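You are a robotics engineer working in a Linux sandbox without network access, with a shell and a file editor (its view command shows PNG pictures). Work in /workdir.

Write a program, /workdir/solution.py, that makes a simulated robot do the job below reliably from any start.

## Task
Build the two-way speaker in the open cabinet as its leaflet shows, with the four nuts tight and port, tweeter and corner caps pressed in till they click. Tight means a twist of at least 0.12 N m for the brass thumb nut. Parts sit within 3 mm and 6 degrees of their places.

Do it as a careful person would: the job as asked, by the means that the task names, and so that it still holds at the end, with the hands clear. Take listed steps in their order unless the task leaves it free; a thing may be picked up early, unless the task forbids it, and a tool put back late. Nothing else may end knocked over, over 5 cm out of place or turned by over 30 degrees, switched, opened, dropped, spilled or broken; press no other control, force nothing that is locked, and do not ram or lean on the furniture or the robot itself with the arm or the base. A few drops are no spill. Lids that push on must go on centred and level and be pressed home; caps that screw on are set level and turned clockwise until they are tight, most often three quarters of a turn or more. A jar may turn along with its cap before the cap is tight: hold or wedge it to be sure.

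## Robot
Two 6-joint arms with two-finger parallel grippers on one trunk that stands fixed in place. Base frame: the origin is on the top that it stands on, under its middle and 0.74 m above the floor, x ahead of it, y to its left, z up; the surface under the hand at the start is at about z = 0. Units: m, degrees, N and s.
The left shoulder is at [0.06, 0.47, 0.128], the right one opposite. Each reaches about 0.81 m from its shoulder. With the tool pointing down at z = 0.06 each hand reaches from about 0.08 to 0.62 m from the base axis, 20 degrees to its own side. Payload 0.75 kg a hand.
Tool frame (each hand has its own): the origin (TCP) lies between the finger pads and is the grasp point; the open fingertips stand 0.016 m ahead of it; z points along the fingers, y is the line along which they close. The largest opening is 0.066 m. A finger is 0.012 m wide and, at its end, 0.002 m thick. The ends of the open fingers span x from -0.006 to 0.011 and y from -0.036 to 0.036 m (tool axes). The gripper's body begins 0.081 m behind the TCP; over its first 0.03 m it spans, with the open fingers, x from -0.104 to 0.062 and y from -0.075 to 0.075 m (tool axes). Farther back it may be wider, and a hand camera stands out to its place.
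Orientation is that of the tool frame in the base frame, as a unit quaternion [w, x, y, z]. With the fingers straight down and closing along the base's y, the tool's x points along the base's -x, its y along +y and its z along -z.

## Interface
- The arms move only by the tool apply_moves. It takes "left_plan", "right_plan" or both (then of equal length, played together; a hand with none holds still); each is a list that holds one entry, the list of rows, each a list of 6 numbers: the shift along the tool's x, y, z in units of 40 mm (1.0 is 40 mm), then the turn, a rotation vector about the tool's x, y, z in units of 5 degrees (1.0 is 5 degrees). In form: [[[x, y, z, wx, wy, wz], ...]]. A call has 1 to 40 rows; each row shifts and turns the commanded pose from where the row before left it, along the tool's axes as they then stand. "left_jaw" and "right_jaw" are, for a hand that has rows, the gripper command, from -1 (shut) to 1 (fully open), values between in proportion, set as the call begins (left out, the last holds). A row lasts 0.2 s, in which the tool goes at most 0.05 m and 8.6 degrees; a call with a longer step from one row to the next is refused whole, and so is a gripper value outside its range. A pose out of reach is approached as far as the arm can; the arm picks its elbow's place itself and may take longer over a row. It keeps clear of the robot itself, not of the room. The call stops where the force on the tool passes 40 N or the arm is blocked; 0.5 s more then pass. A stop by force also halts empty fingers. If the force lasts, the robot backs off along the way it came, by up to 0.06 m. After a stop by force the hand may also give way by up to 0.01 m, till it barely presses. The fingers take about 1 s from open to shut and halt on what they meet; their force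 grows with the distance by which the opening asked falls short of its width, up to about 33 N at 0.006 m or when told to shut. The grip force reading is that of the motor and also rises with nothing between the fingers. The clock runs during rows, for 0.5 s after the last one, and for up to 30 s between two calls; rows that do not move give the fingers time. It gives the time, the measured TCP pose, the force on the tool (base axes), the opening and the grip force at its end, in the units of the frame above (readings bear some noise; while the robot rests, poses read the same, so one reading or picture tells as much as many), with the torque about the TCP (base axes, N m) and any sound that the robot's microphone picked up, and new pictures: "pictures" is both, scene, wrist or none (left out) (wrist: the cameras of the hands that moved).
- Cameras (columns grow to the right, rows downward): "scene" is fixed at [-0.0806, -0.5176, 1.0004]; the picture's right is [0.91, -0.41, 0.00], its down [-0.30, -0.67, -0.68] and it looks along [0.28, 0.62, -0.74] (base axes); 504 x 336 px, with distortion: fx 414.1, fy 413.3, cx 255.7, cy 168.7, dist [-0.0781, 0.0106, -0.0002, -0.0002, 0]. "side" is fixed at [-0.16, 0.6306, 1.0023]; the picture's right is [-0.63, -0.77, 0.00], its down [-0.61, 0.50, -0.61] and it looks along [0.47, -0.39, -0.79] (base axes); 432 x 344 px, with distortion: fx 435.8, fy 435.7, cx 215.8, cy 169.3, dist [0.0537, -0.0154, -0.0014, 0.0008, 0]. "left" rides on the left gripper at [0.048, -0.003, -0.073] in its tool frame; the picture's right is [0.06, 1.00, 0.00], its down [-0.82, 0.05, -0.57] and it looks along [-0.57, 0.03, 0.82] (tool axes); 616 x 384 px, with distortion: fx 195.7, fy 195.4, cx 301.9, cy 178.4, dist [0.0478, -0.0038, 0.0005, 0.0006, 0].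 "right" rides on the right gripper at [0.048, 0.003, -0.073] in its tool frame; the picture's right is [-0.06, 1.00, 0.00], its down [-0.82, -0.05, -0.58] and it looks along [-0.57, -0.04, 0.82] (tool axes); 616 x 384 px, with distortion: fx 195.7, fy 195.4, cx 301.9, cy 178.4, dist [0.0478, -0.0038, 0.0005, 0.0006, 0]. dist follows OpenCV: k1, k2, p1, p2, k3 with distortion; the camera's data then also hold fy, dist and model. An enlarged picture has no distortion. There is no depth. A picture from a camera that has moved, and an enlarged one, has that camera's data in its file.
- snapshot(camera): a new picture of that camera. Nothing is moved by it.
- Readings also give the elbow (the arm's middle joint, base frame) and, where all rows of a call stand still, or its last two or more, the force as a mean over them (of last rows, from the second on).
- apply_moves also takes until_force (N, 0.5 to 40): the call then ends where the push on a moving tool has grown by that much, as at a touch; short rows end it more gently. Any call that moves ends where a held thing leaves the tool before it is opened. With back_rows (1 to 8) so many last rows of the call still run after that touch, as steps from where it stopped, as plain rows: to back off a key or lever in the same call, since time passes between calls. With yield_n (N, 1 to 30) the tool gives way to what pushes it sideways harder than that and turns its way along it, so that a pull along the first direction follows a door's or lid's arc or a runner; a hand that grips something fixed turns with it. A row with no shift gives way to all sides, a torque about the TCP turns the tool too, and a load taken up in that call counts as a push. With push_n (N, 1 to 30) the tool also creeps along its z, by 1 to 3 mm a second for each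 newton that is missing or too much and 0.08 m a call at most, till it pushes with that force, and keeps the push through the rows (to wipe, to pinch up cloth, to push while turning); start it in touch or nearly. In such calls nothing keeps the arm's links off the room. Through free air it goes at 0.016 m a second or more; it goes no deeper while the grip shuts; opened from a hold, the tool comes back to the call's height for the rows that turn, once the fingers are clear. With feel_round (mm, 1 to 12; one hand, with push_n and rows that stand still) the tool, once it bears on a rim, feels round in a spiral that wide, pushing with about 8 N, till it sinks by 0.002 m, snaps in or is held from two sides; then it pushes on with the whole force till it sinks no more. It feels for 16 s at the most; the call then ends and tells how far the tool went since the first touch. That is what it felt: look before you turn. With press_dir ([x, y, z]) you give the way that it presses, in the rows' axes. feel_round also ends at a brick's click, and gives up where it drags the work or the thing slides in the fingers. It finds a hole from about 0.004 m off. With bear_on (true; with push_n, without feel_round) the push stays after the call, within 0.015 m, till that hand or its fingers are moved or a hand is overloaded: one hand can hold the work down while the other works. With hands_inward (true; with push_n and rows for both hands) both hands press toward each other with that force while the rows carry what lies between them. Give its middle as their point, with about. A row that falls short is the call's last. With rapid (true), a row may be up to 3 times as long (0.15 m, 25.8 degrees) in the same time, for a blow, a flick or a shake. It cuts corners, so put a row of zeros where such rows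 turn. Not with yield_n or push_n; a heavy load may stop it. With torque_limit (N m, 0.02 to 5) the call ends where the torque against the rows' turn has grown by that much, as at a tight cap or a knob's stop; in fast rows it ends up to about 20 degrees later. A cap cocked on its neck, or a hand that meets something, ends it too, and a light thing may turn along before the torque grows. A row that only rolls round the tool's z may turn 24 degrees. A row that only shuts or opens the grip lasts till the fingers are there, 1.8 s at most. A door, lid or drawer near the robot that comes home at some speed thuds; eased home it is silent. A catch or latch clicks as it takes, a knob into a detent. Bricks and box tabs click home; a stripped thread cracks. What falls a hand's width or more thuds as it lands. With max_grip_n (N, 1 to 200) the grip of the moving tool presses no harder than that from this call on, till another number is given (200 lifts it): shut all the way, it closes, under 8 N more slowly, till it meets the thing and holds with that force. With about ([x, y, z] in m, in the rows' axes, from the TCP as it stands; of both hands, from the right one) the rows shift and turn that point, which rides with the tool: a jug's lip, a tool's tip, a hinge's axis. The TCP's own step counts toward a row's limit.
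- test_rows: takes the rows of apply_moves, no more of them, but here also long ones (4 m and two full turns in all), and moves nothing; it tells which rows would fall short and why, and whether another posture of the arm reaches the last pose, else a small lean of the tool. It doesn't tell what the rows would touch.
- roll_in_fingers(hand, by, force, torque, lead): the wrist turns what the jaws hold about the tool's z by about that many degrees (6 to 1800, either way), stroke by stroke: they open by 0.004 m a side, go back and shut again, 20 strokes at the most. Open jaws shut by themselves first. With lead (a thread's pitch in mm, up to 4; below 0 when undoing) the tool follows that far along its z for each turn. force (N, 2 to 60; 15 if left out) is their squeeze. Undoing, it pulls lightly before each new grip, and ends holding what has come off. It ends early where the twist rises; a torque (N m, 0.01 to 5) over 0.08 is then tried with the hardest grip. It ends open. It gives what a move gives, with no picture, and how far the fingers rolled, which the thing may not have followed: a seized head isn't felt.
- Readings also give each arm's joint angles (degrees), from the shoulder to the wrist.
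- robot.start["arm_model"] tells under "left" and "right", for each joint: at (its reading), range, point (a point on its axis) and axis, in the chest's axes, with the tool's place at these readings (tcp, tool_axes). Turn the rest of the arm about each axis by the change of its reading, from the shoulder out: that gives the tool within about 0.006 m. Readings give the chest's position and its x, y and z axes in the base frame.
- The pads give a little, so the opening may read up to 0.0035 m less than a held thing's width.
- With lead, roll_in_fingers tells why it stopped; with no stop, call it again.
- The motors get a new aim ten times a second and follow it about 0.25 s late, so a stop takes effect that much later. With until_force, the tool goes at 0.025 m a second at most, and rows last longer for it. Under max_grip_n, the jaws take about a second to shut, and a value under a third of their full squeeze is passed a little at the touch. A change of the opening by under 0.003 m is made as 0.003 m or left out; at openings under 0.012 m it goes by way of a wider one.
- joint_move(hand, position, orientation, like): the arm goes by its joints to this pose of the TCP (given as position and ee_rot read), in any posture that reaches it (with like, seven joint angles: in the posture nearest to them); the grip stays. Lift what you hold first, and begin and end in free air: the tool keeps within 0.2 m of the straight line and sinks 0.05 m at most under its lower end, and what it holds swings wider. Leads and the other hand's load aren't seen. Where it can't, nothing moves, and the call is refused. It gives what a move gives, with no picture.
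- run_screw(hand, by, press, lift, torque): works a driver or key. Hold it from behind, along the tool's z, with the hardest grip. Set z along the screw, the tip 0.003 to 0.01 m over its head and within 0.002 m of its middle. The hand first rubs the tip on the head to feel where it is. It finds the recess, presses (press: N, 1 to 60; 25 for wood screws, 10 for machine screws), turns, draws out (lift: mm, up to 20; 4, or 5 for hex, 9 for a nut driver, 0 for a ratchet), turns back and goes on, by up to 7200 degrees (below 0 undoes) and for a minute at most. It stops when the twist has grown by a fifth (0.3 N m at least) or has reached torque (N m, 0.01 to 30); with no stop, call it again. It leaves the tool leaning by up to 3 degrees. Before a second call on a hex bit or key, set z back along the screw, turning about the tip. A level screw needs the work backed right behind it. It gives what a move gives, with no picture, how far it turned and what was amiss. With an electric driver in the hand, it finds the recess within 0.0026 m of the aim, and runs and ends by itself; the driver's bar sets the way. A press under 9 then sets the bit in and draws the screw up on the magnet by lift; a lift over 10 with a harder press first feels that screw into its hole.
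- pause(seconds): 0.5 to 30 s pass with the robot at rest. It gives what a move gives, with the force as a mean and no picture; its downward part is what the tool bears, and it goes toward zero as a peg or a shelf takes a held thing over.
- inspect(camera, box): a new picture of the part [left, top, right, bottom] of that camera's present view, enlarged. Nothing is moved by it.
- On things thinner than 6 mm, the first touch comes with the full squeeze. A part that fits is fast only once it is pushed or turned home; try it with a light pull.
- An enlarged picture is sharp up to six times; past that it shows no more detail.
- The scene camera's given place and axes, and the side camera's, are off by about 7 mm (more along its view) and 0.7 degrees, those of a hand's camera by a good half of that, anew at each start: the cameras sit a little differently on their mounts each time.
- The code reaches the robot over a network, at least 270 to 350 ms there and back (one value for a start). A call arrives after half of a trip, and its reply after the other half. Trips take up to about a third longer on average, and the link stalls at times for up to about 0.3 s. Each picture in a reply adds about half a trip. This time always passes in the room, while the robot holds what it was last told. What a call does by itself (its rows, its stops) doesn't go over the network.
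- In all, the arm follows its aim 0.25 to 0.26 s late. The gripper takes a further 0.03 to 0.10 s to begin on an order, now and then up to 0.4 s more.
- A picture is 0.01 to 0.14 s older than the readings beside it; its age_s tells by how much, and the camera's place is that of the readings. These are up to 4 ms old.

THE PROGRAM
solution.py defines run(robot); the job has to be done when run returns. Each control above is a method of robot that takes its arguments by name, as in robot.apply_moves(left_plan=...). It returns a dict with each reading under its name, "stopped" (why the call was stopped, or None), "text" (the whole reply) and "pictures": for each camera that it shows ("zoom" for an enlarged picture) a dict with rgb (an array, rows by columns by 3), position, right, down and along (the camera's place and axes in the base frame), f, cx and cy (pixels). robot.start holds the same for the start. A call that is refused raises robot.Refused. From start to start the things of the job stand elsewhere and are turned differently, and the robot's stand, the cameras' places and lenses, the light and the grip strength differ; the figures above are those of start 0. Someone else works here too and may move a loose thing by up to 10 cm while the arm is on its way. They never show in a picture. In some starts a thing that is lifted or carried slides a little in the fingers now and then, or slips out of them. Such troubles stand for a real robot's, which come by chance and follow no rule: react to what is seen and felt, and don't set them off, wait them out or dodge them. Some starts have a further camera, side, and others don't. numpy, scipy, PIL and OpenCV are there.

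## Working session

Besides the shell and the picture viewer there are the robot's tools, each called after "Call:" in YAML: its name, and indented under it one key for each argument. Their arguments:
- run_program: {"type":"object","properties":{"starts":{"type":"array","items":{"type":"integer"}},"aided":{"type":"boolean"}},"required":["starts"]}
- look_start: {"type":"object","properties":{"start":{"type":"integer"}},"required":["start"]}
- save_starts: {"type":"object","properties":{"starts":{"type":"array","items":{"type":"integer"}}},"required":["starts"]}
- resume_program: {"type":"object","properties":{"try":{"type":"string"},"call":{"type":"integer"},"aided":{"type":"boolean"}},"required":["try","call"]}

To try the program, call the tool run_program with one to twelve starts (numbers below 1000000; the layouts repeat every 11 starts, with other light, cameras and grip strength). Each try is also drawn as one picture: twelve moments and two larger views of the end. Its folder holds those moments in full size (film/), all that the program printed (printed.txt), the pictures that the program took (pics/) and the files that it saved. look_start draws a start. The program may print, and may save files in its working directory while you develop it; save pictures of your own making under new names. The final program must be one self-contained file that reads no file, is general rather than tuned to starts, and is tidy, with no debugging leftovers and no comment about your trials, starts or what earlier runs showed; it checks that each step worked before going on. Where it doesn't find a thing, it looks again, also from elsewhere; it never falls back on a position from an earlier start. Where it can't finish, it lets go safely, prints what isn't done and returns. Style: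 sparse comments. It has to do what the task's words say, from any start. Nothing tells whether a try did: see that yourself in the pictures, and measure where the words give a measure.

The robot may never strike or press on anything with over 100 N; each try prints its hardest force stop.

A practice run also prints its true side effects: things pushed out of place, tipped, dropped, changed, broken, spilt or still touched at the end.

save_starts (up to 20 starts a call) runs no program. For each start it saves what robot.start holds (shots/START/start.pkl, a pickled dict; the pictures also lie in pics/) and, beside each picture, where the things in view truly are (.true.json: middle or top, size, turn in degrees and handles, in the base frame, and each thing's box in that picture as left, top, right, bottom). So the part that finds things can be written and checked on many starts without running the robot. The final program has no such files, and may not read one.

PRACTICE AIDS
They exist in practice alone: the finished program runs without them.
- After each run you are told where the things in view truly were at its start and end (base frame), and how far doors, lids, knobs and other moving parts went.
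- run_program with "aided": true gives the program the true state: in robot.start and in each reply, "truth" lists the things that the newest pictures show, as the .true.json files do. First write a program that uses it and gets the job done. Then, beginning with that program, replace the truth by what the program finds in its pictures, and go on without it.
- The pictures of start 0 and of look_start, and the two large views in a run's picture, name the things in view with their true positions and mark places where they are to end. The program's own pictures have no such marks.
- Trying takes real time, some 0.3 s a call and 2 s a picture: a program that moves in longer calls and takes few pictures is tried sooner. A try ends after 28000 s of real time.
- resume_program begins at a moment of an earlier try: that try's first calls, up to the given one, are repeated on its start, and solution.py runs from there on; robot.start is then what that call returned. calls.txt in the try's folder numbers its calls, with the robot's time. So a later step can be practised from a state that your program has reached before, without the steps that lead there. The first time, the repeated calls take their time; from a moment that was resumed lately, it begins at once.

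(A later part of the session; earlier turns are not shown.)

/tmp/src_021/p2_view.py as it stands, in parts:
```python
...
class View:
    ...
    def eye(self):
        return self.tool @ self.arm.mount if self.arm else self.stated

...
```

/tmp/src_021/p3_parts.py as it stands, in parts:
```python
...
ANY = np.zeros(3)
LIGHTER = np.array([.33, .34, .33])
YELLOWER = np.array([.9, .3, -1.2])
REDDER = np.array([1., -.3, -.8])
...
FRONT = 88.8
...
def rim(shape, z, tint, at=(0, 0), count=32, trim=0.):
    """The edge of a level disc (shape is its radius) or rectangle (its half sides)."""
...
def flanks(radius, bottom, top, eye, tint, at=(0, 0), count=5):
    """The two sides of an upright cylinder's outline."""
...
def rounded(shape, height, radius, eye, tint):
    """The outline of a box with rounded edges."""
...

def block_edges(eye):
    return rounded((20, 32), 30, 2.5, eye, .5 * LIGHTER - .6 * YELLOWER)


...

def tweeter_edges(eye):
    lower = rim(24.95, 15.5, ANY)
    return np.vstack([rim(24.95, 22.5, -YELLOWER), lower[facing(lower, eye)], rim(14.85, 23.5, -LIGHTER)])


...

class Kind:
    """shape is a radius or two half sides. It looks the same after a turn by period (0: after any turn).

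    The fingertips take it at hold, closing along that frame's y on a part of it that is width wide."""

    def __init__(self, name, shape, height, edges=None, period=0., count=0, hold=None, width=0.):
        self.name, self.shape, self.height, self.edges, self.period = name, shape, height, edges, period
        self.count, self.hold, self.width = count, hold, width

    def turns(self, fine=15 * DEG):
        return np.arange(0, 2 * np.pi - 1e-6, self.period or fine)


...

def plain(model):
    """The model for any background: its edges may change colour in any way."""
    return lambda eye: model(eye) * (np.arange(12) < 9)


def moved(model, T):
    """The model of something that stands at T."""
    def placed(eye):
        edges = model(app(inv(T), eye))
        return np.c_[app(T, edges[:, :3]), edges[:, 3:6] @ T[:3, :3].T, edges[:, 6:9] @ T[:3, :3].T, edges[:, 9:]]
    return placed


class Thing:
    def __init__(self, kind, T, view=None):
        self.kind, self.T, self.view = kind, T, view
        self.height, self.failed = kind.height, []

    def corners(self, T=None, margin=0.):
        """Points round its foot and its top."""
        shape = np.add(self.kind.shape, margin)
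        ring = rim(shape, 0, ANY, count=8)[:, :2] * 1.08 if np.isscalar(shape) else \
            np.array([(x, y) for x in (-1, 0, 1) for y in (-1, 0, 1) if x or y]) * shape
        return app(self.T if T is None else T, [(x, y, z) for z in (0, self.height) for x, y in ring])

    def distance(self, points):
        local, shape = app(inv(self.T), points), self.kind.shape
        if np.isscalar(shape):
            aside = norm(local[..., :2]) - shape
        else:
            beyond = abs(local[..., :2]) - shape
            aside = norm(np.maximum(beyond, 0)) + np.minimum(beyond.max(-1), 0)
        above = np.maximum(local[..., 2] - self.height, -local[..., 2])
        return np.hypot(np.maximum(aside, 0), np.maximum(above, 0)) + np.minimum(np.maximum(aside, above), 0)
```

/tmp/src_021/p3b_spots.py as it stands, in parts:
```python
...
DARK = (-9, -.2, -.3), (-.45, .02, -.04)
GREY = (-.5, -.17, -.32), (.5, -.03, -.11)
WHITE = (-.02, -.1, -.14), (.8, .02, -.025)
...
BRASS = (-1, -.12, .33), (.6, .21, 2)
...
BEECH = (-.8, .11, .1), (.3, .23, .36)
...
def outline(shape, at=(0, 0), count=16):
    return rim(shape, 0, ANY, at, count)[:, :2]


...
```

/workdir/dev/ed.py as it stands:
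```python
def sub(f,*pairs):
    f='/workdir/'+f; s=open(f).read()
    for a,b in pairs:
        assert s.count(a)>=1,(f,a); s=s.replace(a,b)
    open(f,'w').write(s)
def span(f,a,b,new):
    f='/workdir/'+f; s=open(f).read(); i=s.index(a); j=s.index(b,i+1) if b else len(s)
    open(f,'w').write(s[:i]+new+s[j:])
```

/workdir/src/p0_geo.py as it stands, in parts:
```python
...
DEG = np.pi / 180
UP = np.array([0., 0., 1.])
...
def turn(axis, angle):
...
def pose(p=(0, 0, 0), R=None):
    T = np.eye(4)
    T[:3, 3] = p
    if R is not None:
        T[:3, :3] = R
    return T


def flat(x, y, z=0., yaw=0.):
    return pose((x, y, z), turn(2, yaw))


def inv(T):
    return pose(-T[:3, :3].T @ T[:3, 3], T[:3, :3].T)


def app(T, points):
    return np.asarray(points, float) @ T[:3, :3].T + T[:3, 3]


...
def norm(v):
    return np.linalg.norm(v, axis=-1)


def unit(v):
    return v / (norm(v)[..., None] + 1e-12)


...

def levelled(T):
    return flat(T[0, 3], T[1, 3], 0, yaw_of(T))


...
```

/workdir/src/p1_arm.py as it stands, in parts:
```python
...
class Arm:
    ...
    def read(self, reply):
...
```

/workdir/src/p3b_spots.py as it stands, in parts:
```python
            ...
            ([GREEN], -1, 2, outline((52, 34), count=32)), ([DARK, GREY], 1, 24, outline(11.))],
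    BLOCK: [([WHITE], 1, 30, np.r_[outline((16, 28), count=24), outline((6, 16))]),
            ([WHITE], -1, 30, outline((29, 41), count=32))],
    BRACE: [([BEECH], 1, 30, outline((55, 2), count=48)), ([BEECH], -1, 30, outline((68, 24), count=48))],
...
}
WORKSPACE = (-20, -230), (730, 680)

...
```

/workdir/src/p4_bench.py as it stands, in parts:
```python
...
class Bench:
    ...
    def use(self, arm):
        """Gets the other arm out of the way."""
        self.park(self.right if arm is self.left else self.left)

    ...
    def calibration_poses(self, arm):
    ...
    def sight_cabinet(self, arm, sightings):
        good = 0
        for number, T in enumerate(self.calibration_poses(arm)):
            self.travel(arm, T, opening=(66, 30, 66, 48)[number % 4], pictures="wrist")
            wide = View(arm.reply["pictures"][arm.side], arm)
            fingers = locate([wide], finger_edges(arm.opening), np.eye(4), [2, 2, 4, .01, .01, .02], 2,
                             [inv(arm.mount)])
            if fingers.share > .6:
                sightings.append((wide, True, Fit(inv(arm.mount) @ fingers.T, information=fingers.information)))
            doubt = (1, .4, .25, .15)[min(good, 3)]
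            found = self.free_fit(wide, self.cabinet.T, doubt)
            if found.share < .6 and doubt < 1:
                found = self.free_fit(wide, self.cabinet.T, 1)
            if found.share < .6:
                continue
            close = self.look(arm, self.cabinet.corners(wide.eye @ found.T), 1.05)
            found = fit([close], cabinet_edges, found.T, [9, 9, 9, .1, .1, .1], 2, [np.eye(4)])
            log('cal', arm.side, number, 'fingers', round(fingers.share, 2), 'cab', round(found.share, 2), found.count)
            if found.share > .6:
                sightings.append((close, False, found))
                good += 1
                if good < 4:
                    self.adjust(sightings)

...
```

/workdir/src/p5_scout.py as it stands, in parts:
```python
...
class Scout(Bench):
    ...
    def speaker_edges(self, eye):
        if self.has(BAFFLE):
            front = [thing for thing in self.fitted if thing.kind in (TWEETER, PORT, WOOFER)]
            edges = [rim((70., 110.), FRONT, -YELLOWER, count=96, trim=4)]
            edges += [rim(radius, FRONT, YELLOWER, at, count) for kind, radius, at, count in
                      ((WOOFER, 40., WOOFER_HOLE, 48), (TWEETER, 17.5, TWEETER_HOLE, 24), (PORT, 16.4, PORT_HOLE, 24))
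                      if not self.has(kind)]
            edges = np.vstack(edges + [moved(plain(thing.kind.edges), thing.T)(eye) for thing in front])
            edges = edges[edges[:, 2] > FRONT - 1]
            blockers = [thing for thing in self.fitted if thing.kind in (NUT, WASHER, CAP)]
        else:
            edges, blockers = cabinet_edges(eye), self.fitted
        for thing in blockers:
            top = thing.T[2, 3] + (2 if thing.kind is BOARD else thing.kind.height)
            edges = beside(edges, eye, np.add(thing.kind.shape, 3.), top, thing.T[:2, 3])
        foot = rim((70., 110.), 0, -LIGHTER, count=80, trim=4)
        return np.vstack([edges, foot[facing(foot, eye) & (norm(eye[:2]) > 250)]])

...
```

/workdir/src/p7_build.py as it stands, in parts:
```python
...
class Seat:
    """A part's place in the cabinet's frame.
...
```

```bash
cd /workdir && cat src/p7_build.py dev/devlog.py dev/full.py dev/part.py dev/off.py dev/show.py dev/ed.py
```

```text
# ---------------------------------------------------------------- the job

class Seat:
    """A part's place in the cabinet's frame.

    The part starts to go in when it is entry above that place, and sinks by itself till it is rest above it.
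    A part that snaps in has a ledge to press on: the opening of the fingers for that, and the ledge's height."""

    def __init__(self, kind, T, entry, rest=0., lean=0., post=None, ledge=None):
        self.kind, self.T, self.entry, self.rest = kind, T, entry, rest
        self.lean, self.post, self.ledge = lean, post, ledge


def on_posts(kind, places, z, entry, **more):
    """Seats that are turned so that the fingers close square to the diagonal, where they have room."""
    middle = np.mean(places, 0)
    return [Seat(kind, flat(x, y, z, np.arctan2(np.sign(y - middle[1]), np.sign(x - middle[0]))), entry, **more)
            for x, y in places]


SEATS = [Seat(BOARD, flat(0, -48, 13.4), 7.1),
         *(Seat(BLOCK, flat(26 * side, 60, 9), 5.6, lean=-7 * side * DEG) for side in (-1, 1)),
         Seat(BRACE, flat(0, 12, 48), 30.5),
         Seat(BAFFLE, flat(0, 0, 80.4), 16.6),
         Seat(TWEETER, flat(*TWEETER_HOLE, 74.5), 14.3, rest=1.3, ledge=(39, 22.5)),
         Seat(PORT, flat(*PORT_HOLE, 49.3), 39.5, rest=1.3, ledge=(34, 48.1)),
         Seat(WOOFER, flat(*WOOFER_HOLE, 47.2), 18.8),
         *on_posts(WASHER, STUDS, 92.4, 15.6, post=stud_edges),
         *on_posts(NUT, STUDS, 97.4, 10.6, rest=4.3, post=stud_edges),
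         *on_posts(CAP, PINS, 89.6, 7.4, rest=1.3, post=pin_edges, ledge=(0, 12.5))]
PROBES = np.array([(.3, 0, 0), (.3, 0, 0), (1.2, 0, 0), (-.9, 0, 0), (.3, 1, 0), (.3, -1, 0)])
STROKE = 150 * DEG
TIGHT = .22


class Builder(Hands):
    def aim(self, seat, spin, height):
        """The left hand's pose that holds the part this high above its seat."""
        lean = pose(UP * BLOCK.shape[0] * abs(np.sin(seat.lean)), turn(1, seat.lean))
        return self.cabinet.T @ shifted(seat.T, height * UP) @ lean @ flat(0, 0, 0, spin) @ inv(self.left.grip)

    def best_spin(self, seat, heights):
        def cost(spin):
            poses = [self.aim(seat, spin, height) for height in heights]
            camera = app(inv(self.cabinet.T) @ poses[0], (50, 0, 0))
            return self.strain(self.left, poses) + .5 * norm(camera[:2]) / 100

        spin = min(seat.kind.turns(np.pi), key=cost)
        if cost(spin) == np.inf:
            raise Setback(f"the place of the {seat.kind.name} is out of reach")
        return spin

    def sight_post(self, seat):
        """Takes the aim from the stud or pin itself."""
        arm, foot = self.left, self.cabinet.T @ flat(*seat.T[:2, 3])
        view = self.look(arm, app(foot, [(x, y, z) for x, y in outline(8.) for z in (90, 108)]))
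        view.hide(arm.held.corners(view.tool @ arm.grip))
        found = locate([view], seat.post, foot, [1.2, 1.2, .05, 2e-4, 2e-4, 1e-3], 1)
        keep('post', view, T=found.T, post=seat.post.__name__)
        log('post', found.share, found.count, gap(foot, found.T)[:3])
        if found.share > .7 and found.count > 20:
            self.cabinet.T = shifted(self.cabinet.T, found.T[:3, 3] - foot[:3, 3])

    def line_up(self, seat):
        """Looks at the part in the hand and at the speaker. Says whether the hand is still over the seat."""
        arm, before = self.left, self.cabinet.T
        self.check_held(arm)
        if tilt_of(arm.grip @ pose(R=downward(0))) > 9 * DEG:
            raise Setback(f"the {seat.kind.name} hangs askew in the fingers")
        if seat.kind in (BAFFLE, WOOFER):
            if not self.follow_speaker() and self.scene_error is not None:
                self.scene_error = None
                self.find_speaker()
                return False
        elif not self.sight_speaker(arm):
            self.find_speaker()
            return False
        if seat.post:
            self.sight_post(seat)
        return norm(app(self.cabinet.T, seat.T[:3, 3]) - app(before, seat.T[:3, 3])) < 8

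    def hover(self, seat):
        """Brings the held part over its seat. Returns the spin at which it is to go in."""
        arm = self.left
        above = max(self.cabinet.height + 10 - seat.T[2, 3], seat.entry + (18 if seat.post else 10))
        for attempt in range(4):
            spin = self.best_spin(seat, (0, above))
            self.travel(arm, self.aim(seat, spin, above) @ pose((-10 if seat.post else 0, 0, 0)))
            if self.line_up(seat):
                break
        else:
            raise Setback(f"the {seat.kind.name} could not be lined up with its place")
        if above > seat.entry + 25:
            arm.line(self.aim(seat, spin, above - 4), 4)
            arm.line(self.aim(seat, spin, seat.entry + 10), 9, rest=1)
            self.check_held(arm)
            if seat.kind is not WOOFER:
                self.sight_speaker(arm)
        elif seat.post:
            arm.line(self.aim(seat, spin, seat.entry + 10), 6)
        return spin

    def lower(self, seat, spin, height, pace):
        """Lowers the part, which may touch. Returns how far above that height it stays."""
        arm, goal = self.left, self.aim(seat, spin, height)
        arm.line(goal, pace, rest=1, free=False)
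        miss = (inv(self.cabinet.T) @ arm.tool @ arm.grip - inv(self.cabinet.T) @ goal @ arm.grip)[:3, 3]
        log('lower', height, miss, arm.reply['left_ft_force'], arm.opening)
        return miss[2]

    def start_in(self, seat, spin):
        """A part that misses its way in is either held up or tipped in the fingers. A washer may tip and still be on."""
        arm, grip = self.left, self.left.grip
        arm.settle(self.aim(seat, spin, seat.entry + 1), grip[:3, 3], .55 if seat.kind is WASHER else .8, 5, 3)
        if self.lower(seat, spin, seat.entry - 6, 1.) > 3.2 or not self.sight_held(arm):
            return False
        if tilt_of(inv(grip) @ arm.grip) > (17 if seat.kind is WASHER else 4) * DEG or gap(grip, arm.grip)[2] > 2:
            return False
        arm.grip = pose(arm.grip[:3, 3], grip[:3, :3])
        return True

    def sink(self, seat, spin, height):
        """Says whether the part goes down as far as it should by itself."""
        lag, end = 0, seat.rest - 2
        while height > end and lag < 4.5:
            height = max(height - 12, end)
            lag = self.lower(seat, spin, height, 2.5)
        return height + lag < seat.rest + 2.3

    def insert(self, seat, probes):
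        arm = self.left
        for attempt in range(4):
            spin = self.hover(seat)
            probe = arm.tool[:3, :3] @ next(probes) * (.85 if seat.post else 1.2)
            self.cabinet.T = shifted(self.cabinet.T, probe)
            entered = self.start_in(seat, spin) and self.sink(seat, spin, seat.entry - 6)
            self.cabinet.T = shifted(self.cabinet.T, -probe)
            if entered:
                return spin
            log('not in')
            arm.relax()
            arm.line(shifted(arm.tool, UP * (seat.T[2, 3] + seat.entry + 8 - (arm.tool @ arm.grip)[2, 3])), 4)
        raise Setback(f"the {seat.kind.name} would not go in")

    def clicked(self):
        return "snap" in self.left.sounds or "click" in self.left.sounds

    def press_home(self, seat, spin):
        """Sets the fingertips on top of the part, and presses harder and harder till there is a click."""
        arm, (opening, ledge) = self.left, seat.ledge
        T = Grasp(arm, spin).tool(seat.kind, self.cabinet.T @ seat.T)
        T = shifted(T, UP * (ledge + seat.rest - seat.kind.hold[2, 3]))
        arm.line(shifted(T, 8 * UP), 4)
        arm.jaws(opening)
        arm.settle(shifted(T, 2 * UP), pad_point(seat.kind), 1., 5, 3)
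        arm.line(shifted(T, -UP), 1., rest=1, free=False)
        for step in range(10):
            if self.clicked() or arm.press(5, 3, 1):
                break
            log('press', app(inv(self.cabinet.T), app(arm.tool, pad_point(seat.kind))) - UP * ledge, arm.reply['left_ft_force'], arm.opening)
        arm.relax()
        arm.line(shifted(T, 6 * UP), 4)
        return self.clicked()

    def tighten(self):
        """Turns a snug nut on in small steps. Far past tight, the fingers would slide off it."""
        arm, twists = self.left, []
        for step in range(12):
            arm.roll(5 * DEG, 6 * DEG)
            twists.append(arm.reply["left_moment"][2])
            if step and (np.mean(twists[-2:]) > TIGHT or sum(twist > .16 for twist in twists) > 5):
                log('tight', twists)
                return True
        log('not tight', twists)
        return False

    def screw_on(self, seat):
        """Runs the nut down stroke by stroke. Says whether it is tight."""
        arm = self.left
        arm.held, snug = None, False
        for stroke in range(16):
            if snug and self.tighten():
                return True
            stopped = arm.roll(max(arm.q[5] + STROKE, DEG), 20 * DEG, torque_limit=.09)
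            snug = bool(stopped) or arm.reply["left_moment"][2] > .14
            arm.jaws(NUT.width + 9)
            arm.roll(arm.q[5] - STROKE, 23 * DEG)
            goal = self.cabinet.T @ seat.T @ pose((0, 0, 5.5 + TIP))
            miss = app(inv(goal), arm.tool[:3, 3])
            log('stroke', stroke, snug, miss)
            if norm(miss[:2]) > 2.2 or abs(miss[2]) > 2.7:
                arm.line(pose(goal[:3, 3], downward(yaw_of(arm.tool @ pose(R=downward(0))))), 1.5, rest=1)
            arm.jaws(0)
            if not self.grips(arm, NUT):
                break
        return False

    def inspect_seat(self, seat, spin):
        """Where the part has come to lie, seen from its place; None if it isn't near it."""
        arm = self.left
        if not self.sight_speaker(arm):
            self.find_speaker()
            self.travel(arm, self.aim(seat, spin, HOVER))
            self.sight_speaker(arm)
        guess = self.cabinet.T @ seat.T @ flat(0, 0, 0, spin)
        view = self.look(arm, Thing(seat.kind, guess).corners(margin=5), 1)
        twist = .02 if seat.kind.period else .001
        seated, raised = (locate([view], plain(seat.kind.edges), guess, [1.5, 1.5, rise, .015 * rise, .015 * rise, twist])
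                          for rise in (.05, 2))
        found = raised if raised.share > seated.share + .1 else seated
        log('seat both', seated.share, gap(guess, seated.T)[:3], raised.share, gap(guess, raised.T)[:3])
        keep('seat', view, T=found.T, kind=seat.kind.name, cab=self.cabinet.T)
        log('seat', seat.kind.name, found.share, found.count, gap(guess, found.T)[:3], gap(guess, found.T)[3:] / DEG)
        return inv(guess) @ found.T if found.share > .45 else None

    def mount(self, seat, probes):
        arm, thing = self.left, self.left.held
        arm.sounds = ""
        spin = self.insert(seat, probes)
        for attempt in range(3):
            fast = seat.kind is not NUT or self.screw_on(seat)
            if seat.kind is not NUT:
                arm.relax()
            opening = min(max(arm.opening, seat.kind.width - 2) + 9, FULL_OPENING)
            self.let_go(arm, opening)
            above = shifted(arm.tool, UP * HOVER)
            if seat.ledge and not self.clicked():
                fast = self.press_home(seat, spin)
            arm.line(above, 8, rest=1, opening=opening)
            self.fitted.append(Thing(seat.kind, seat.T))
            self.cabinet.height = 110 if self.has(BAFFLE) else CABINET.height
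            off = self.inspect_seat(seat, spin)
            if fast and off is not None and norm(off[:3, 3]) < 3 and norm(rotvec(off[:3, :3])) < 5 * DEG:
                return
            self.fitted.pop()
            log('NOT SEATED', fast)
            if off is None or norm(off[:2, 3]) > 3:
                break
            arm.settle(self.aim(seat, spin, off[2, 3]), drop=12, tries=2)
            arm.jaws(0)
            arm.held = thing
            if not (self.grips(arm, seat.kind) and self.sink(seat, spin, max(off[2, 3], seat.rest))):
                break
        raise Setback(f"the {seat.kind.name} did not come to sit in its place")

    def install(self, seat):
        probes = cycle(PROBES)
        for attempt in range(10):
            try:
                if attempt:
                    self.recover()
                    self.find_speaker()
                if seat.kind in (BAFFLE, WOOFER):
                    self.mark_speaker()
                self.fetch(seat.kind)
                return self.mount(seat, probes)
            except Setback as setback:
                log('SETBACK', setback)
                trouble = setback
        raise Trouble(str(trouble))

    def prepare(self):
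        self.find_cabinet()
        self.calibrate()
        self.mark_speaker()
        self.survey()

    def withdraw(self):
        """Puts down whatever is held and takes the hands away."""
        for arm in (self.left, self.right):
            if arm.held and arm.opening > 3:
                self.set_down(arm)
            arm.held = None
            self.park(arm)


import pickle, time, traceback, os
np.set_printoptions(precision=2, suppress=True, linewidth=200)
_LOG = open('log.txt', 'a')
_T0 = time.time()
_N = dict(keep=0, calls=0, t=0.)
def log(*a):
    print('[%d %.0fs]' % (_N['calls'], _N['t']), *[round(float(v), 2) if isinstance(v, (float, np.floating)) else v for v in a], file=_LOG, flush=True)
def keep(name, view, **more):
    a = view.arm
    d = dict(jpg=cv2.imencode('.png', view.image)[1], f=view.f, centre=view.centre, k=view.k, stated=view.stated, eye=view.eye, screens=view.screens, **more)
    if a: d.update(side=a.side, opening=view.opening, mount=a.mount, offset=a.offset, base=a.base, stated_mount=a.stated_mount, table=a.table)
    os.makedirs('k', exist_ok=True)
    pickle.dump(d, open('k/%04d_%s.pkl' % (_N['calls'], name), 'wb'))
class Spy:
    def __init__(self, robot): self._r = robot; self.start = robot.start; self.Refused = robot.Refused
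    def __getattr__(self, name):
        def call(**k):
            r = getattr(self._r, name)(**k); _N['calls'] += 1; _N['t'] = r.get('time', _N['t'])
            extra = {key: v for key, v in r.items() if not key.startswith(('left', 'right', 'chest')) and not key.startswith(('stopped in', 'stops so')) and key not in ('time', 'pictures', 'text', 'truth') and v}
            if extra: log('  ~', name, str(extra)[:400])
            return r
        return call
def save_state(B, tag):
    arms = {a.side: dict(base=a.base, offset=a.offset, mount=a.mount, stated_mount=a.stated_mount, command=a.command, table=a.table, grip=a.grip, held=a.held and a.held.kind.name, mount_samples=a.mount_samples[:8]) for a in (B.left, B.right)}
    os.makedirs('st', exist_ok=True)
    pickle.dump(dict(arms=arms, leaflet=B.leaflet.__dict__, things=[(t.kind.name, t.T) for t in B.things], fitted=[(t.kind.name, t.T) for t in B.fitted], scene_error=B.scene_error, rests=[t.T for t in B.rests], calls=_N['calls'], pics=B.robot.start['pictures']), open('st/%04d_%s.pkl' % (_N['calls'], tag), 'wb'))
    log('=== state', tag, 'wall', round(time.time() - _T0))
def load_state(B, f):
    d = pickle.load(open(f, 'rb')); names = {k.name: k for k in KIT + [CABINET]}
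    for a in (B.left, B.right):
        s = d['arms'][a.side]; a.__dict__.update(s); a.held = s['held'] and Thing(names[s['held']], np.eye(4))
    B.leaflet.__dict__.update(d['leaflet']); B.things = [Thing(names[n], T) for n, T in d['things']]; B.cabinet = B.things[0]
    B.fitted = [Thing(names[n], T) for n, T in d['fitted']]; B.scene_error = d.get('scene_error'); B.rests = [Thing(BAFFLE, T) for T in d.get('rests', [])]; B.cabinet.height = 110 if B.has(BAFFLE) else 97; _N['calls'] = d['calls']
def resumed(robot, f):
    f = __import__('glob').glob('/workdir/runs/' + f)[0]
    start = dict(robot.pause(seconds=.5)); start['pictures'] = pickle.load(open(f, 'rb'))['pics']; robot.start = start
    B = Builder(robot); load_state(B, f); _N['calls'] += 1
    return B
def run(robot):
    try: main(Spy(robot))
    except Exception: log(traceback.format_exc()[-900:]); print('EXC')
def main(robot):
    import glob
    if robot.start.get('time', 0) > 1: B = resumed(robot, open('/workdir/dev/resume.txt').read().strip())
    else:
        B = Builder(robot); B.prepare(); save_state(B, 'survey')
    try:
        for seat in SEATS[len(B.fitted):]:
            B.install(seat); save_state(B, seat.kind.name.split()[-1])
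        print('DONE')
    except Trouble as t:
        log('TROUBLE', t); print('TROUBLE', len(B.fitted), t)
    B.withdraw()
def main(robot):
    f, n = open('/workdir/dev/resume.txt').read().split()
    B = resumed(robot, f)
    try:
        for seat in SEATS[len(B.fitted):int(n)]:
            B.install(seat); save_state(B, seat.kind.name.split()[-1])
        print('DONE')
    except Trouble as t:
        log('TROUBLE', t); print('TROUBLE', len(B.fitted), t)
    B.withdraw()
# offline harness: loads the src parts and rebuilds views from kept pickles
import sys,glob,pickle,os,time
for f in sorted(glob.glob('/workdir/src/p*.py')): exec(compile(open(f).read(),f,'exec'))
np.set_printoptions(precision=2,suppress=True,linewidth=200)
def log(*a): pass
def keep(*a,**k): pass
class FakeRobot: start=pickle.load(open('/workdir/shots/0/start.pkl','rb'))
def load(f):
    d=pickle.load(open(f,'rb')); v=View.__new__(View)
    v.image=d['rgb'] if 'rgb' in d else cv2.imdecode(d['jpg'],1); v.size=np.array(v.image.shape[1::-1]); v.f,v.centre,v.k,v.stated=d['f'],d['centre'],d['k'],d['stated']; v.blurs={}; v.screens=d.get('screens',[]); v.arm=None; v.d=d
    if 'side' in d:
        v.arm=Arm(FakeRobot,d['side']); v.arm.mount,v.arm.offset,v.arm.stated_mount=d['mount'],d['offset'],d['stated_mount']; v.opening=d['opening']; v.arm.base=d.get('base',np.eye(4)); v.arm.table=d.get('table')
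    return v
def draw(v,T,model,im=None,sc=1,col=(0,0,255),frame=None):
    if im is None: im=cv2.resize(v.image[:,:,::-1].copy(),None,fx=sc,fy=sc,interpolation=cv2.INTER_CUBIC)
    C=(inv(v.eye) if frame is None else frame)@T; E=visible_edges(v,C,model)
    for p in v.project(app(C,E[:,:3])): cv2.circle(im,(int((p[0]+.5)*sc*16-8),int((p[1]+.5)*sc*16-8)),16,col,-1,cv2.LINE_AA,4)
    return im
def tile(ims,nc,sc=1,out='/tmp/m.png'):
    h=max(i.shape[0] for i in ims); w=max(i.shape[1] for i in ims); M=np.zeros((-(-len(ims)//nc)*h,nc*w,3),np.uint8)
    for k,i in enumerate(ims): M[k//nc*h:k//nc*h+i.shape[0],k%nc*w:k%nc*w+i.shape[1]]=i
    cv2.imwrite(out,cv2.resize(M,None,fx=sc,fy=sc,interpolation=cv2.INTER_AREA))
KINDS={'cabinet':CABINET,'board':BOARD,'block':BLOCK,'brace':BRACE,'baffle':BAFFLE,'tweeter':TWEETER,'tube':PORT,'woofer':WOOFER,'washer':WASHER,'nut':NUT,'cap':CAP}
SURVEYS=['/workdir/runs/009_start7']+[f'/workdir/runs/010_start{k}' for k in(0,3,5,6,8,9)]
def truths(tr):
    return [Thing(KINDS[t['name'].split()[-1]],flat(t['centre'][0]*1000,t['centre'][1]*1000,12 if 'baffle' in t['name'] else 0,t['yaw']*DEG)) for t in tr if t['name'].split()[-1] in KINDS]

NAMES={k.name:k for k in KIT+[CABINET]}
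# usage: show.py run_dir call[,call...] [cols] [scale]   draws kept views with their fits
exec(open('/workdir/dev/off.py').read())
def overlay(f,sc=1):
    v=load(f); d=v.d; nm=os.path.basename(f)[:-4]
    if 'held' in nm: im=draw(v,d['grip'],NAMES[d['kind']].edges,frame=inv(v.arm.mount),sc=sc)
    elif 'speaker' in nm:
        B=Builder(FakeRobot); B.fitted=[Thing(NAMES[n],T) for n,T in d['fitted']]; im=draw(v,d['T'],B.speaker_edges,sc=sc)
    elif 'post' in d: im=draw(v,d['T'],globals()[d['post']],sc=sc)
    elif 'kind' in d: im=draw(v,d['T'],NAMES[d['kind']].edges,sc=sc)
    else: im=cv2.resize(v.image[:,:,::-1].copy(),None,fx=sc,fy=sc)
    cv2.putText(im,f.split('/')[-3][4:]+' '+nm,(4,14),0,.5,(0,255,255),1); return im
if __name__=='__main__':
    fs=[]
    for arg in sys.argv[3:]:
        run,calls=arg.split(':'); run=glob.glob(f'/workdir/runs/{run}')[0]
        for c in calls.split(','): fs+=sorted(glob.glob(f'{run}/k/{int(c):04d}_*'))
    tile([overlay(f) for f in fs],int(sys.argv[1]),float(sys.argv[2]))
def sub(f,*pairs):
    f='/workdir/'+f; s=open(f).read()
    for a,b in pairs:
        assert s.count(a)>=1,(f,a); s=s.replace(a,b)
    open(f,'w').write(s)
def span(f,a,b,new):
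    f='/workdir/'+f; s=open(f).read(); i=s.index(a); j=s.index(b,i+1) if b else len(s)
    open(f,'w').write(s[:i]+new+s[j:])
```

```bash
cd /workdir && cp -r src src_w5 && cat > /tmp/e1.py <<'EOF'
exec(open('/workdir/dev/ed.py').read())
# A
sub('src/p4_bench.py', ("""        good = 0
        for number, T in enumerate(self.calibration_poses(arm)):""", """        good = 0
        self.use(arm)
        for number, T in enumerate(self.calibration_poses(arm)):"""))
# B
sub('src/p5_scout.py', ("edges = [rim((70., 110.), FRONT, -YELLOWER, count=96, trim=4)]", "edges = [rim((70., 110.), FRONT, -YELLOWER, count=160, trim=4)]"))

# geometry
sub('src/p0_geo.py', ('''def levelled(T):''', '''def levelled(T):'''))

# parts: stances
span('src/p3_parts.py', 'class Kind:', 'class Thing:', '''def plain(model):
    """The model for any background: its edges may change colour in any way."""
    return lambda eye: model(eye) * (np.arange(12) < 9)


def moved(model, T):
    """The model of something that stands at T."""
    def placed(eye):
        edges = model(app(inv(T), eye))
        return np.c_[app(T, edges[:, :3]), edges[:, 3:6] @ T[:3, :3].T, edges[:, 6:9] @ T[:3, :3].T, edges[:, 9:]]
    return placed


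def stacked(cylinders, rings, tint):
    """The model, from any side, of cylinders (radius, bottom, top) on one axis with these rings (radius, z) as edges."""
    circles = np.vstack([rim(radius, z, ANY, count=int(12 * np.sqrt(radius))) for radius, z in rings])

    def depth(points, eye):
        ray, nearest = points - eye, np.full(len(points), np.inf)
        a, b = (ray[:, :2] ** 2).sum(1) + 1e-9, ray[:, :2] @ eye[:2]
        for radius, bottom, top in cylinders:
            root = b * b - a * (eye[:2] @ eye[:2] - radius ** 2)
            wall = (np.outer([-1, 1], np.sqrt(abs(root))) - b) / a
            ends = np.sort(np.outer([bottom - eye[2], top - eye[2]], 1 / (ray[:, 2] + 1e-9)), 0)
            enter, leave = np.maximum(wall[0], ends[0]), np.minimum(wall[1], ends[1])
            nearest = np.where((root > 0) & (enter < leave), np.minimum(nearest, enter), nearest)
        return (nearest - 1) * norm(ray)

    def model(eye):
        edges = np.vstack([circles] + [flanks(radius + .02, bottom, top, eye, ANY, count=int(2 + (top - bottom) / 3))
                                       for radius, bottom, top in cylinders])
        edges = edges[depth(edges[:, :3], eye) > -.5]
        side = unit(np.cross(edges[:, 3:6], eye - edges[:, :3]))
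        this, that = (np.isfinite(depth(edges[:, :3] + by * side, eye)) for by in (.7, -.7))
        edges[:, 6:9] = np.where(this[:, None], side, -side)
        edges[this != that, 9:12] = tint
        return edges
    return model


class Kind:
    """shape is a radius or two half sides. It looks the same after a turn by period (0: after any turn).

    The fingertips take it at hold, closing along that frame's y on a part of it that is width wide."""

    def __init__(self, name, shape, height, edges=None, period=0., count=0, hold=None, width=0.):
        self.name, self.shape, self.height, self.edges, self.period = name, shape, height, edges, period
        self.count, self.hold, self.width = count, hold, width
        self.part, self.stances, self.body, self.righted, self.likeness = self, [self], np.eye(4), None, edges

    def turns(self, fine=15 * DEG):
        return np.arange(0, 2 * np.pi - 1e-6, self.period or fine)

    def may_lie(self, body, shape, height, edges, period, hold, width):
        """Adds a way to lie after a fall. Tipping its +x side up brings the part to the stance that was added before."""
        stance = Kind(self.name, shape, height, edges, period, 0, pose(hold), width)
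        stance.part, stance.body, stance.righted = self, body, self.stances[-1]
        self.stances.append(stance)

    def may_roll(self, cylinders, rings, tint, lean, side_hold, head_hold):
        """A round part may lie on its side or stand on its head. Each hold is a height on its axis and a width."""
        self.likeness = stacked(cylinders, rings, tint)
        corners = np.array([(side * radius, 0, z) for radius, *ends in cylinders for z in ends for side in (-1, 1)])
        for angle, (along, width) in ((lean, side_hold), (180, head_hold)):
            R, on_side = turn(1, angle * DEG), angle < 180
            low, high = (corners @ R.T).min(0), (corners @ R.T).max(0)
            body = pose((-(low[0] + high[0]) / 2, 0, -low[2]), R)
            self.may_lie(body, ((high[0] - low[0]) / 2, self.shape) if on_side else self.shape, high[2] - low[2],
                         moved(self.likeness, body), 2 * np.pi * on_side,
                         app(body, (0, 0, along)) - 2.5 * on_side * UP, width)

    def may_topple(self, box, first, second):
        """A box may stand on an end, or lie on its third face. first and second are the holds for these."""
        (x, y), z = self.shape, self.height / 2
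        middle = pose(-z * UP)
        self.may_lie(pose(x * UP, turn(1, np.pi / 2)) @ middle, (z, y), 2 * x, box((z, y), 2 * x), np.pi, first, 2 * y)
        self.may_lie(pose(y * UP, turn(1, np.pi / 2) @ turn(2, np.pi / 2) @ turn(1, np.pi / 2)) @ middle, (x, z), 2 * y,
                     box((x, z), 2 * y), np.pi, second, 2 * z)


CABINET = Kind("cabinet", (70, 110), 97, cabinet_edges, 2 * np.pi)
BAFFLE = Kind("baffle", (70, 110), 28, baffle_edges, 2 * np.pi, 1, flat(-17, 21.9, 1.6, 15.35 * DEG), 48.3)
WOOFER = Kind("woofer", (47, 47), 56, woofer_edges, np.pi / 2, 1, flat(0, 0, 36), 20)
BOARD = Kind("crossover", (46, 28), 25, board_edges, np.pi, 1, flat(0, 0, 16), 34)
BLOCK = Kind("damping block", (32, 20), 30, foam((32, 20), 30), np.pi, 2, flat(0, 0, 22.5), 40)
BRACE = Kind("brace", (60.5, 6), 30, batten((60.5, 6), 30), np.pi, 1, flat(0, 0, 19), 12)
TWEETER = Kind("tweeter", 25., 27, tweeter_edges, 0, 1, flat(0, 0, 17), 50)
PORT = Kind("port", 21., 48, port_edges, 0, 1, flat(0, 0, 42), 42)
NUT = Kind("thumb nut", 10.6, 12, nut_edges, 0, 4, flat(0, 0, 5), 21.2)
WASHER = Kind("washer", 8., 5, washer_edges, 0, 4, flat(0, 0, 1.2), 16)
CAP = Kind("corner cap", 9., 13, cap_edges, 0, 4, flat(0, 0, 4.5), 18)
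KIT = [BAFFLE, WOOFER, BOARD, BLOCK, BRACE, TWEETER, PORT, NUT, WASHER, CAP]

BLOCK.may_topple(foam, (4, 0, 50), (14, 0, 26))
BRACE.may_topple(batten, (3, 0, 92), (34, 0, 5))
TWEETER.may_roll([(16.7, 0, 15.5), (25, 15.5, 22.5)], [(16.7, 0), (25, 15.5), (25, 22.5), (14.85, 23)],
                 -YELLOWER, 61, (16.5, 50), (10, 33.4))
PORT.may_roll([(15.7, 0, 40), (21, 40, 48)], [(15.7, 0), (13.4, 0), (21, 40), (21, 48), (13.4, 48)],
              -LIGHTER, 82.5, (41.5, 42), (14, 31.4))
NUT.may_roll([(5.9, 0, 3.2), (10.6, 3.2, 12)], [(5.9, 0), (3.2, 0), (10.6, 3.2), (10.6, 12), (2.8, 12)],
             .7 * YELLOWER + .4 * LIGHTER, 90, (5.6, 21.2), (7.6, 21.2))
CAP.may_roll([(9, 0, 12.3)], [(9, 0), (3.1, 0), (9, 12.3)], -YELLOWER, 90, (5.3, 18), (7.6, 18))


''')
span('src/p3_parts.py', 'def block_edges(eye):', 'def tweeter_edges', '''def foam(shape, height):
    return lambda eye: rounded(shape, height, 2.5, eye, .5 * LIGHTER - .6 * YELLOWER)


def batten(shape, height):
    return lambda eye: rounded(shape, height, 2.3, eye, REDDER)


''')
sub('src/p3b_spots.py', ("""    BLOCK: [([WHITE], 1, 30, np.r_[outline((16, 28), count=24), outline((6, 16))]),
            ([WHITE], -1, 30, outline((29, 41), count=32))],""", """    BLOCK: [([WHITE], 1, 30, np.r_[outline((28, 16), count=24), outline((16, 6))]),
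            ([WHITE], -1, 30, outline((41, 29), count=32))],"""),
("""WORKSPACE = ""","""PATTERNS.update({
    stance: [(paints, 1, .6 * stance.height, outline(np.multiply(stance.shape, .5))),
             (paints, -1, .6 * stance.height, outline(np.add(stance.shape, 7 + stance.height / 4)))]
    for part, paints in ((BLOCK, [WHITE]), (BRACE, [BEECH]), (TWEETER, [GREY, DARK]), (PORT, [DARK]),
                         (NUT, [BRASS]), (CAP, [GREY])) for stance in part.stances[1:]})
WORKSPACE = """))
sub('src/p7_build.py', ("""         *(Seat(BLOCK, flat(26 * side, 60, 9), 5.6, lean=-7 * side * DEG) for side in (-1, 1)),""",
"""         *(Seat(BLOCK, flat(26 * side, 60, 9, np.pi / 2), 5.6, lean=-7 * side * DEG) for side in (-1, 1)),"""),
("lean = pose(UP * BLOCK.shape[0] * abs(np.sin(seat.lean)), turn(1, seat.lean))", "lean = pose(UP * BLOCK.shape[1] * abs(np.sin(seat.lean)), turn(0, seat.lean))"))
EOF
python3 /tmp/e1.py; grep -n "def speaker_edges" -A22 src/p5_scout.py | grep -n "beside"
```

```text
15:138-            edges = beside(edges, eye, np.add(thing.kind.shape, 3.), top, thing.T[:2, 3])
```

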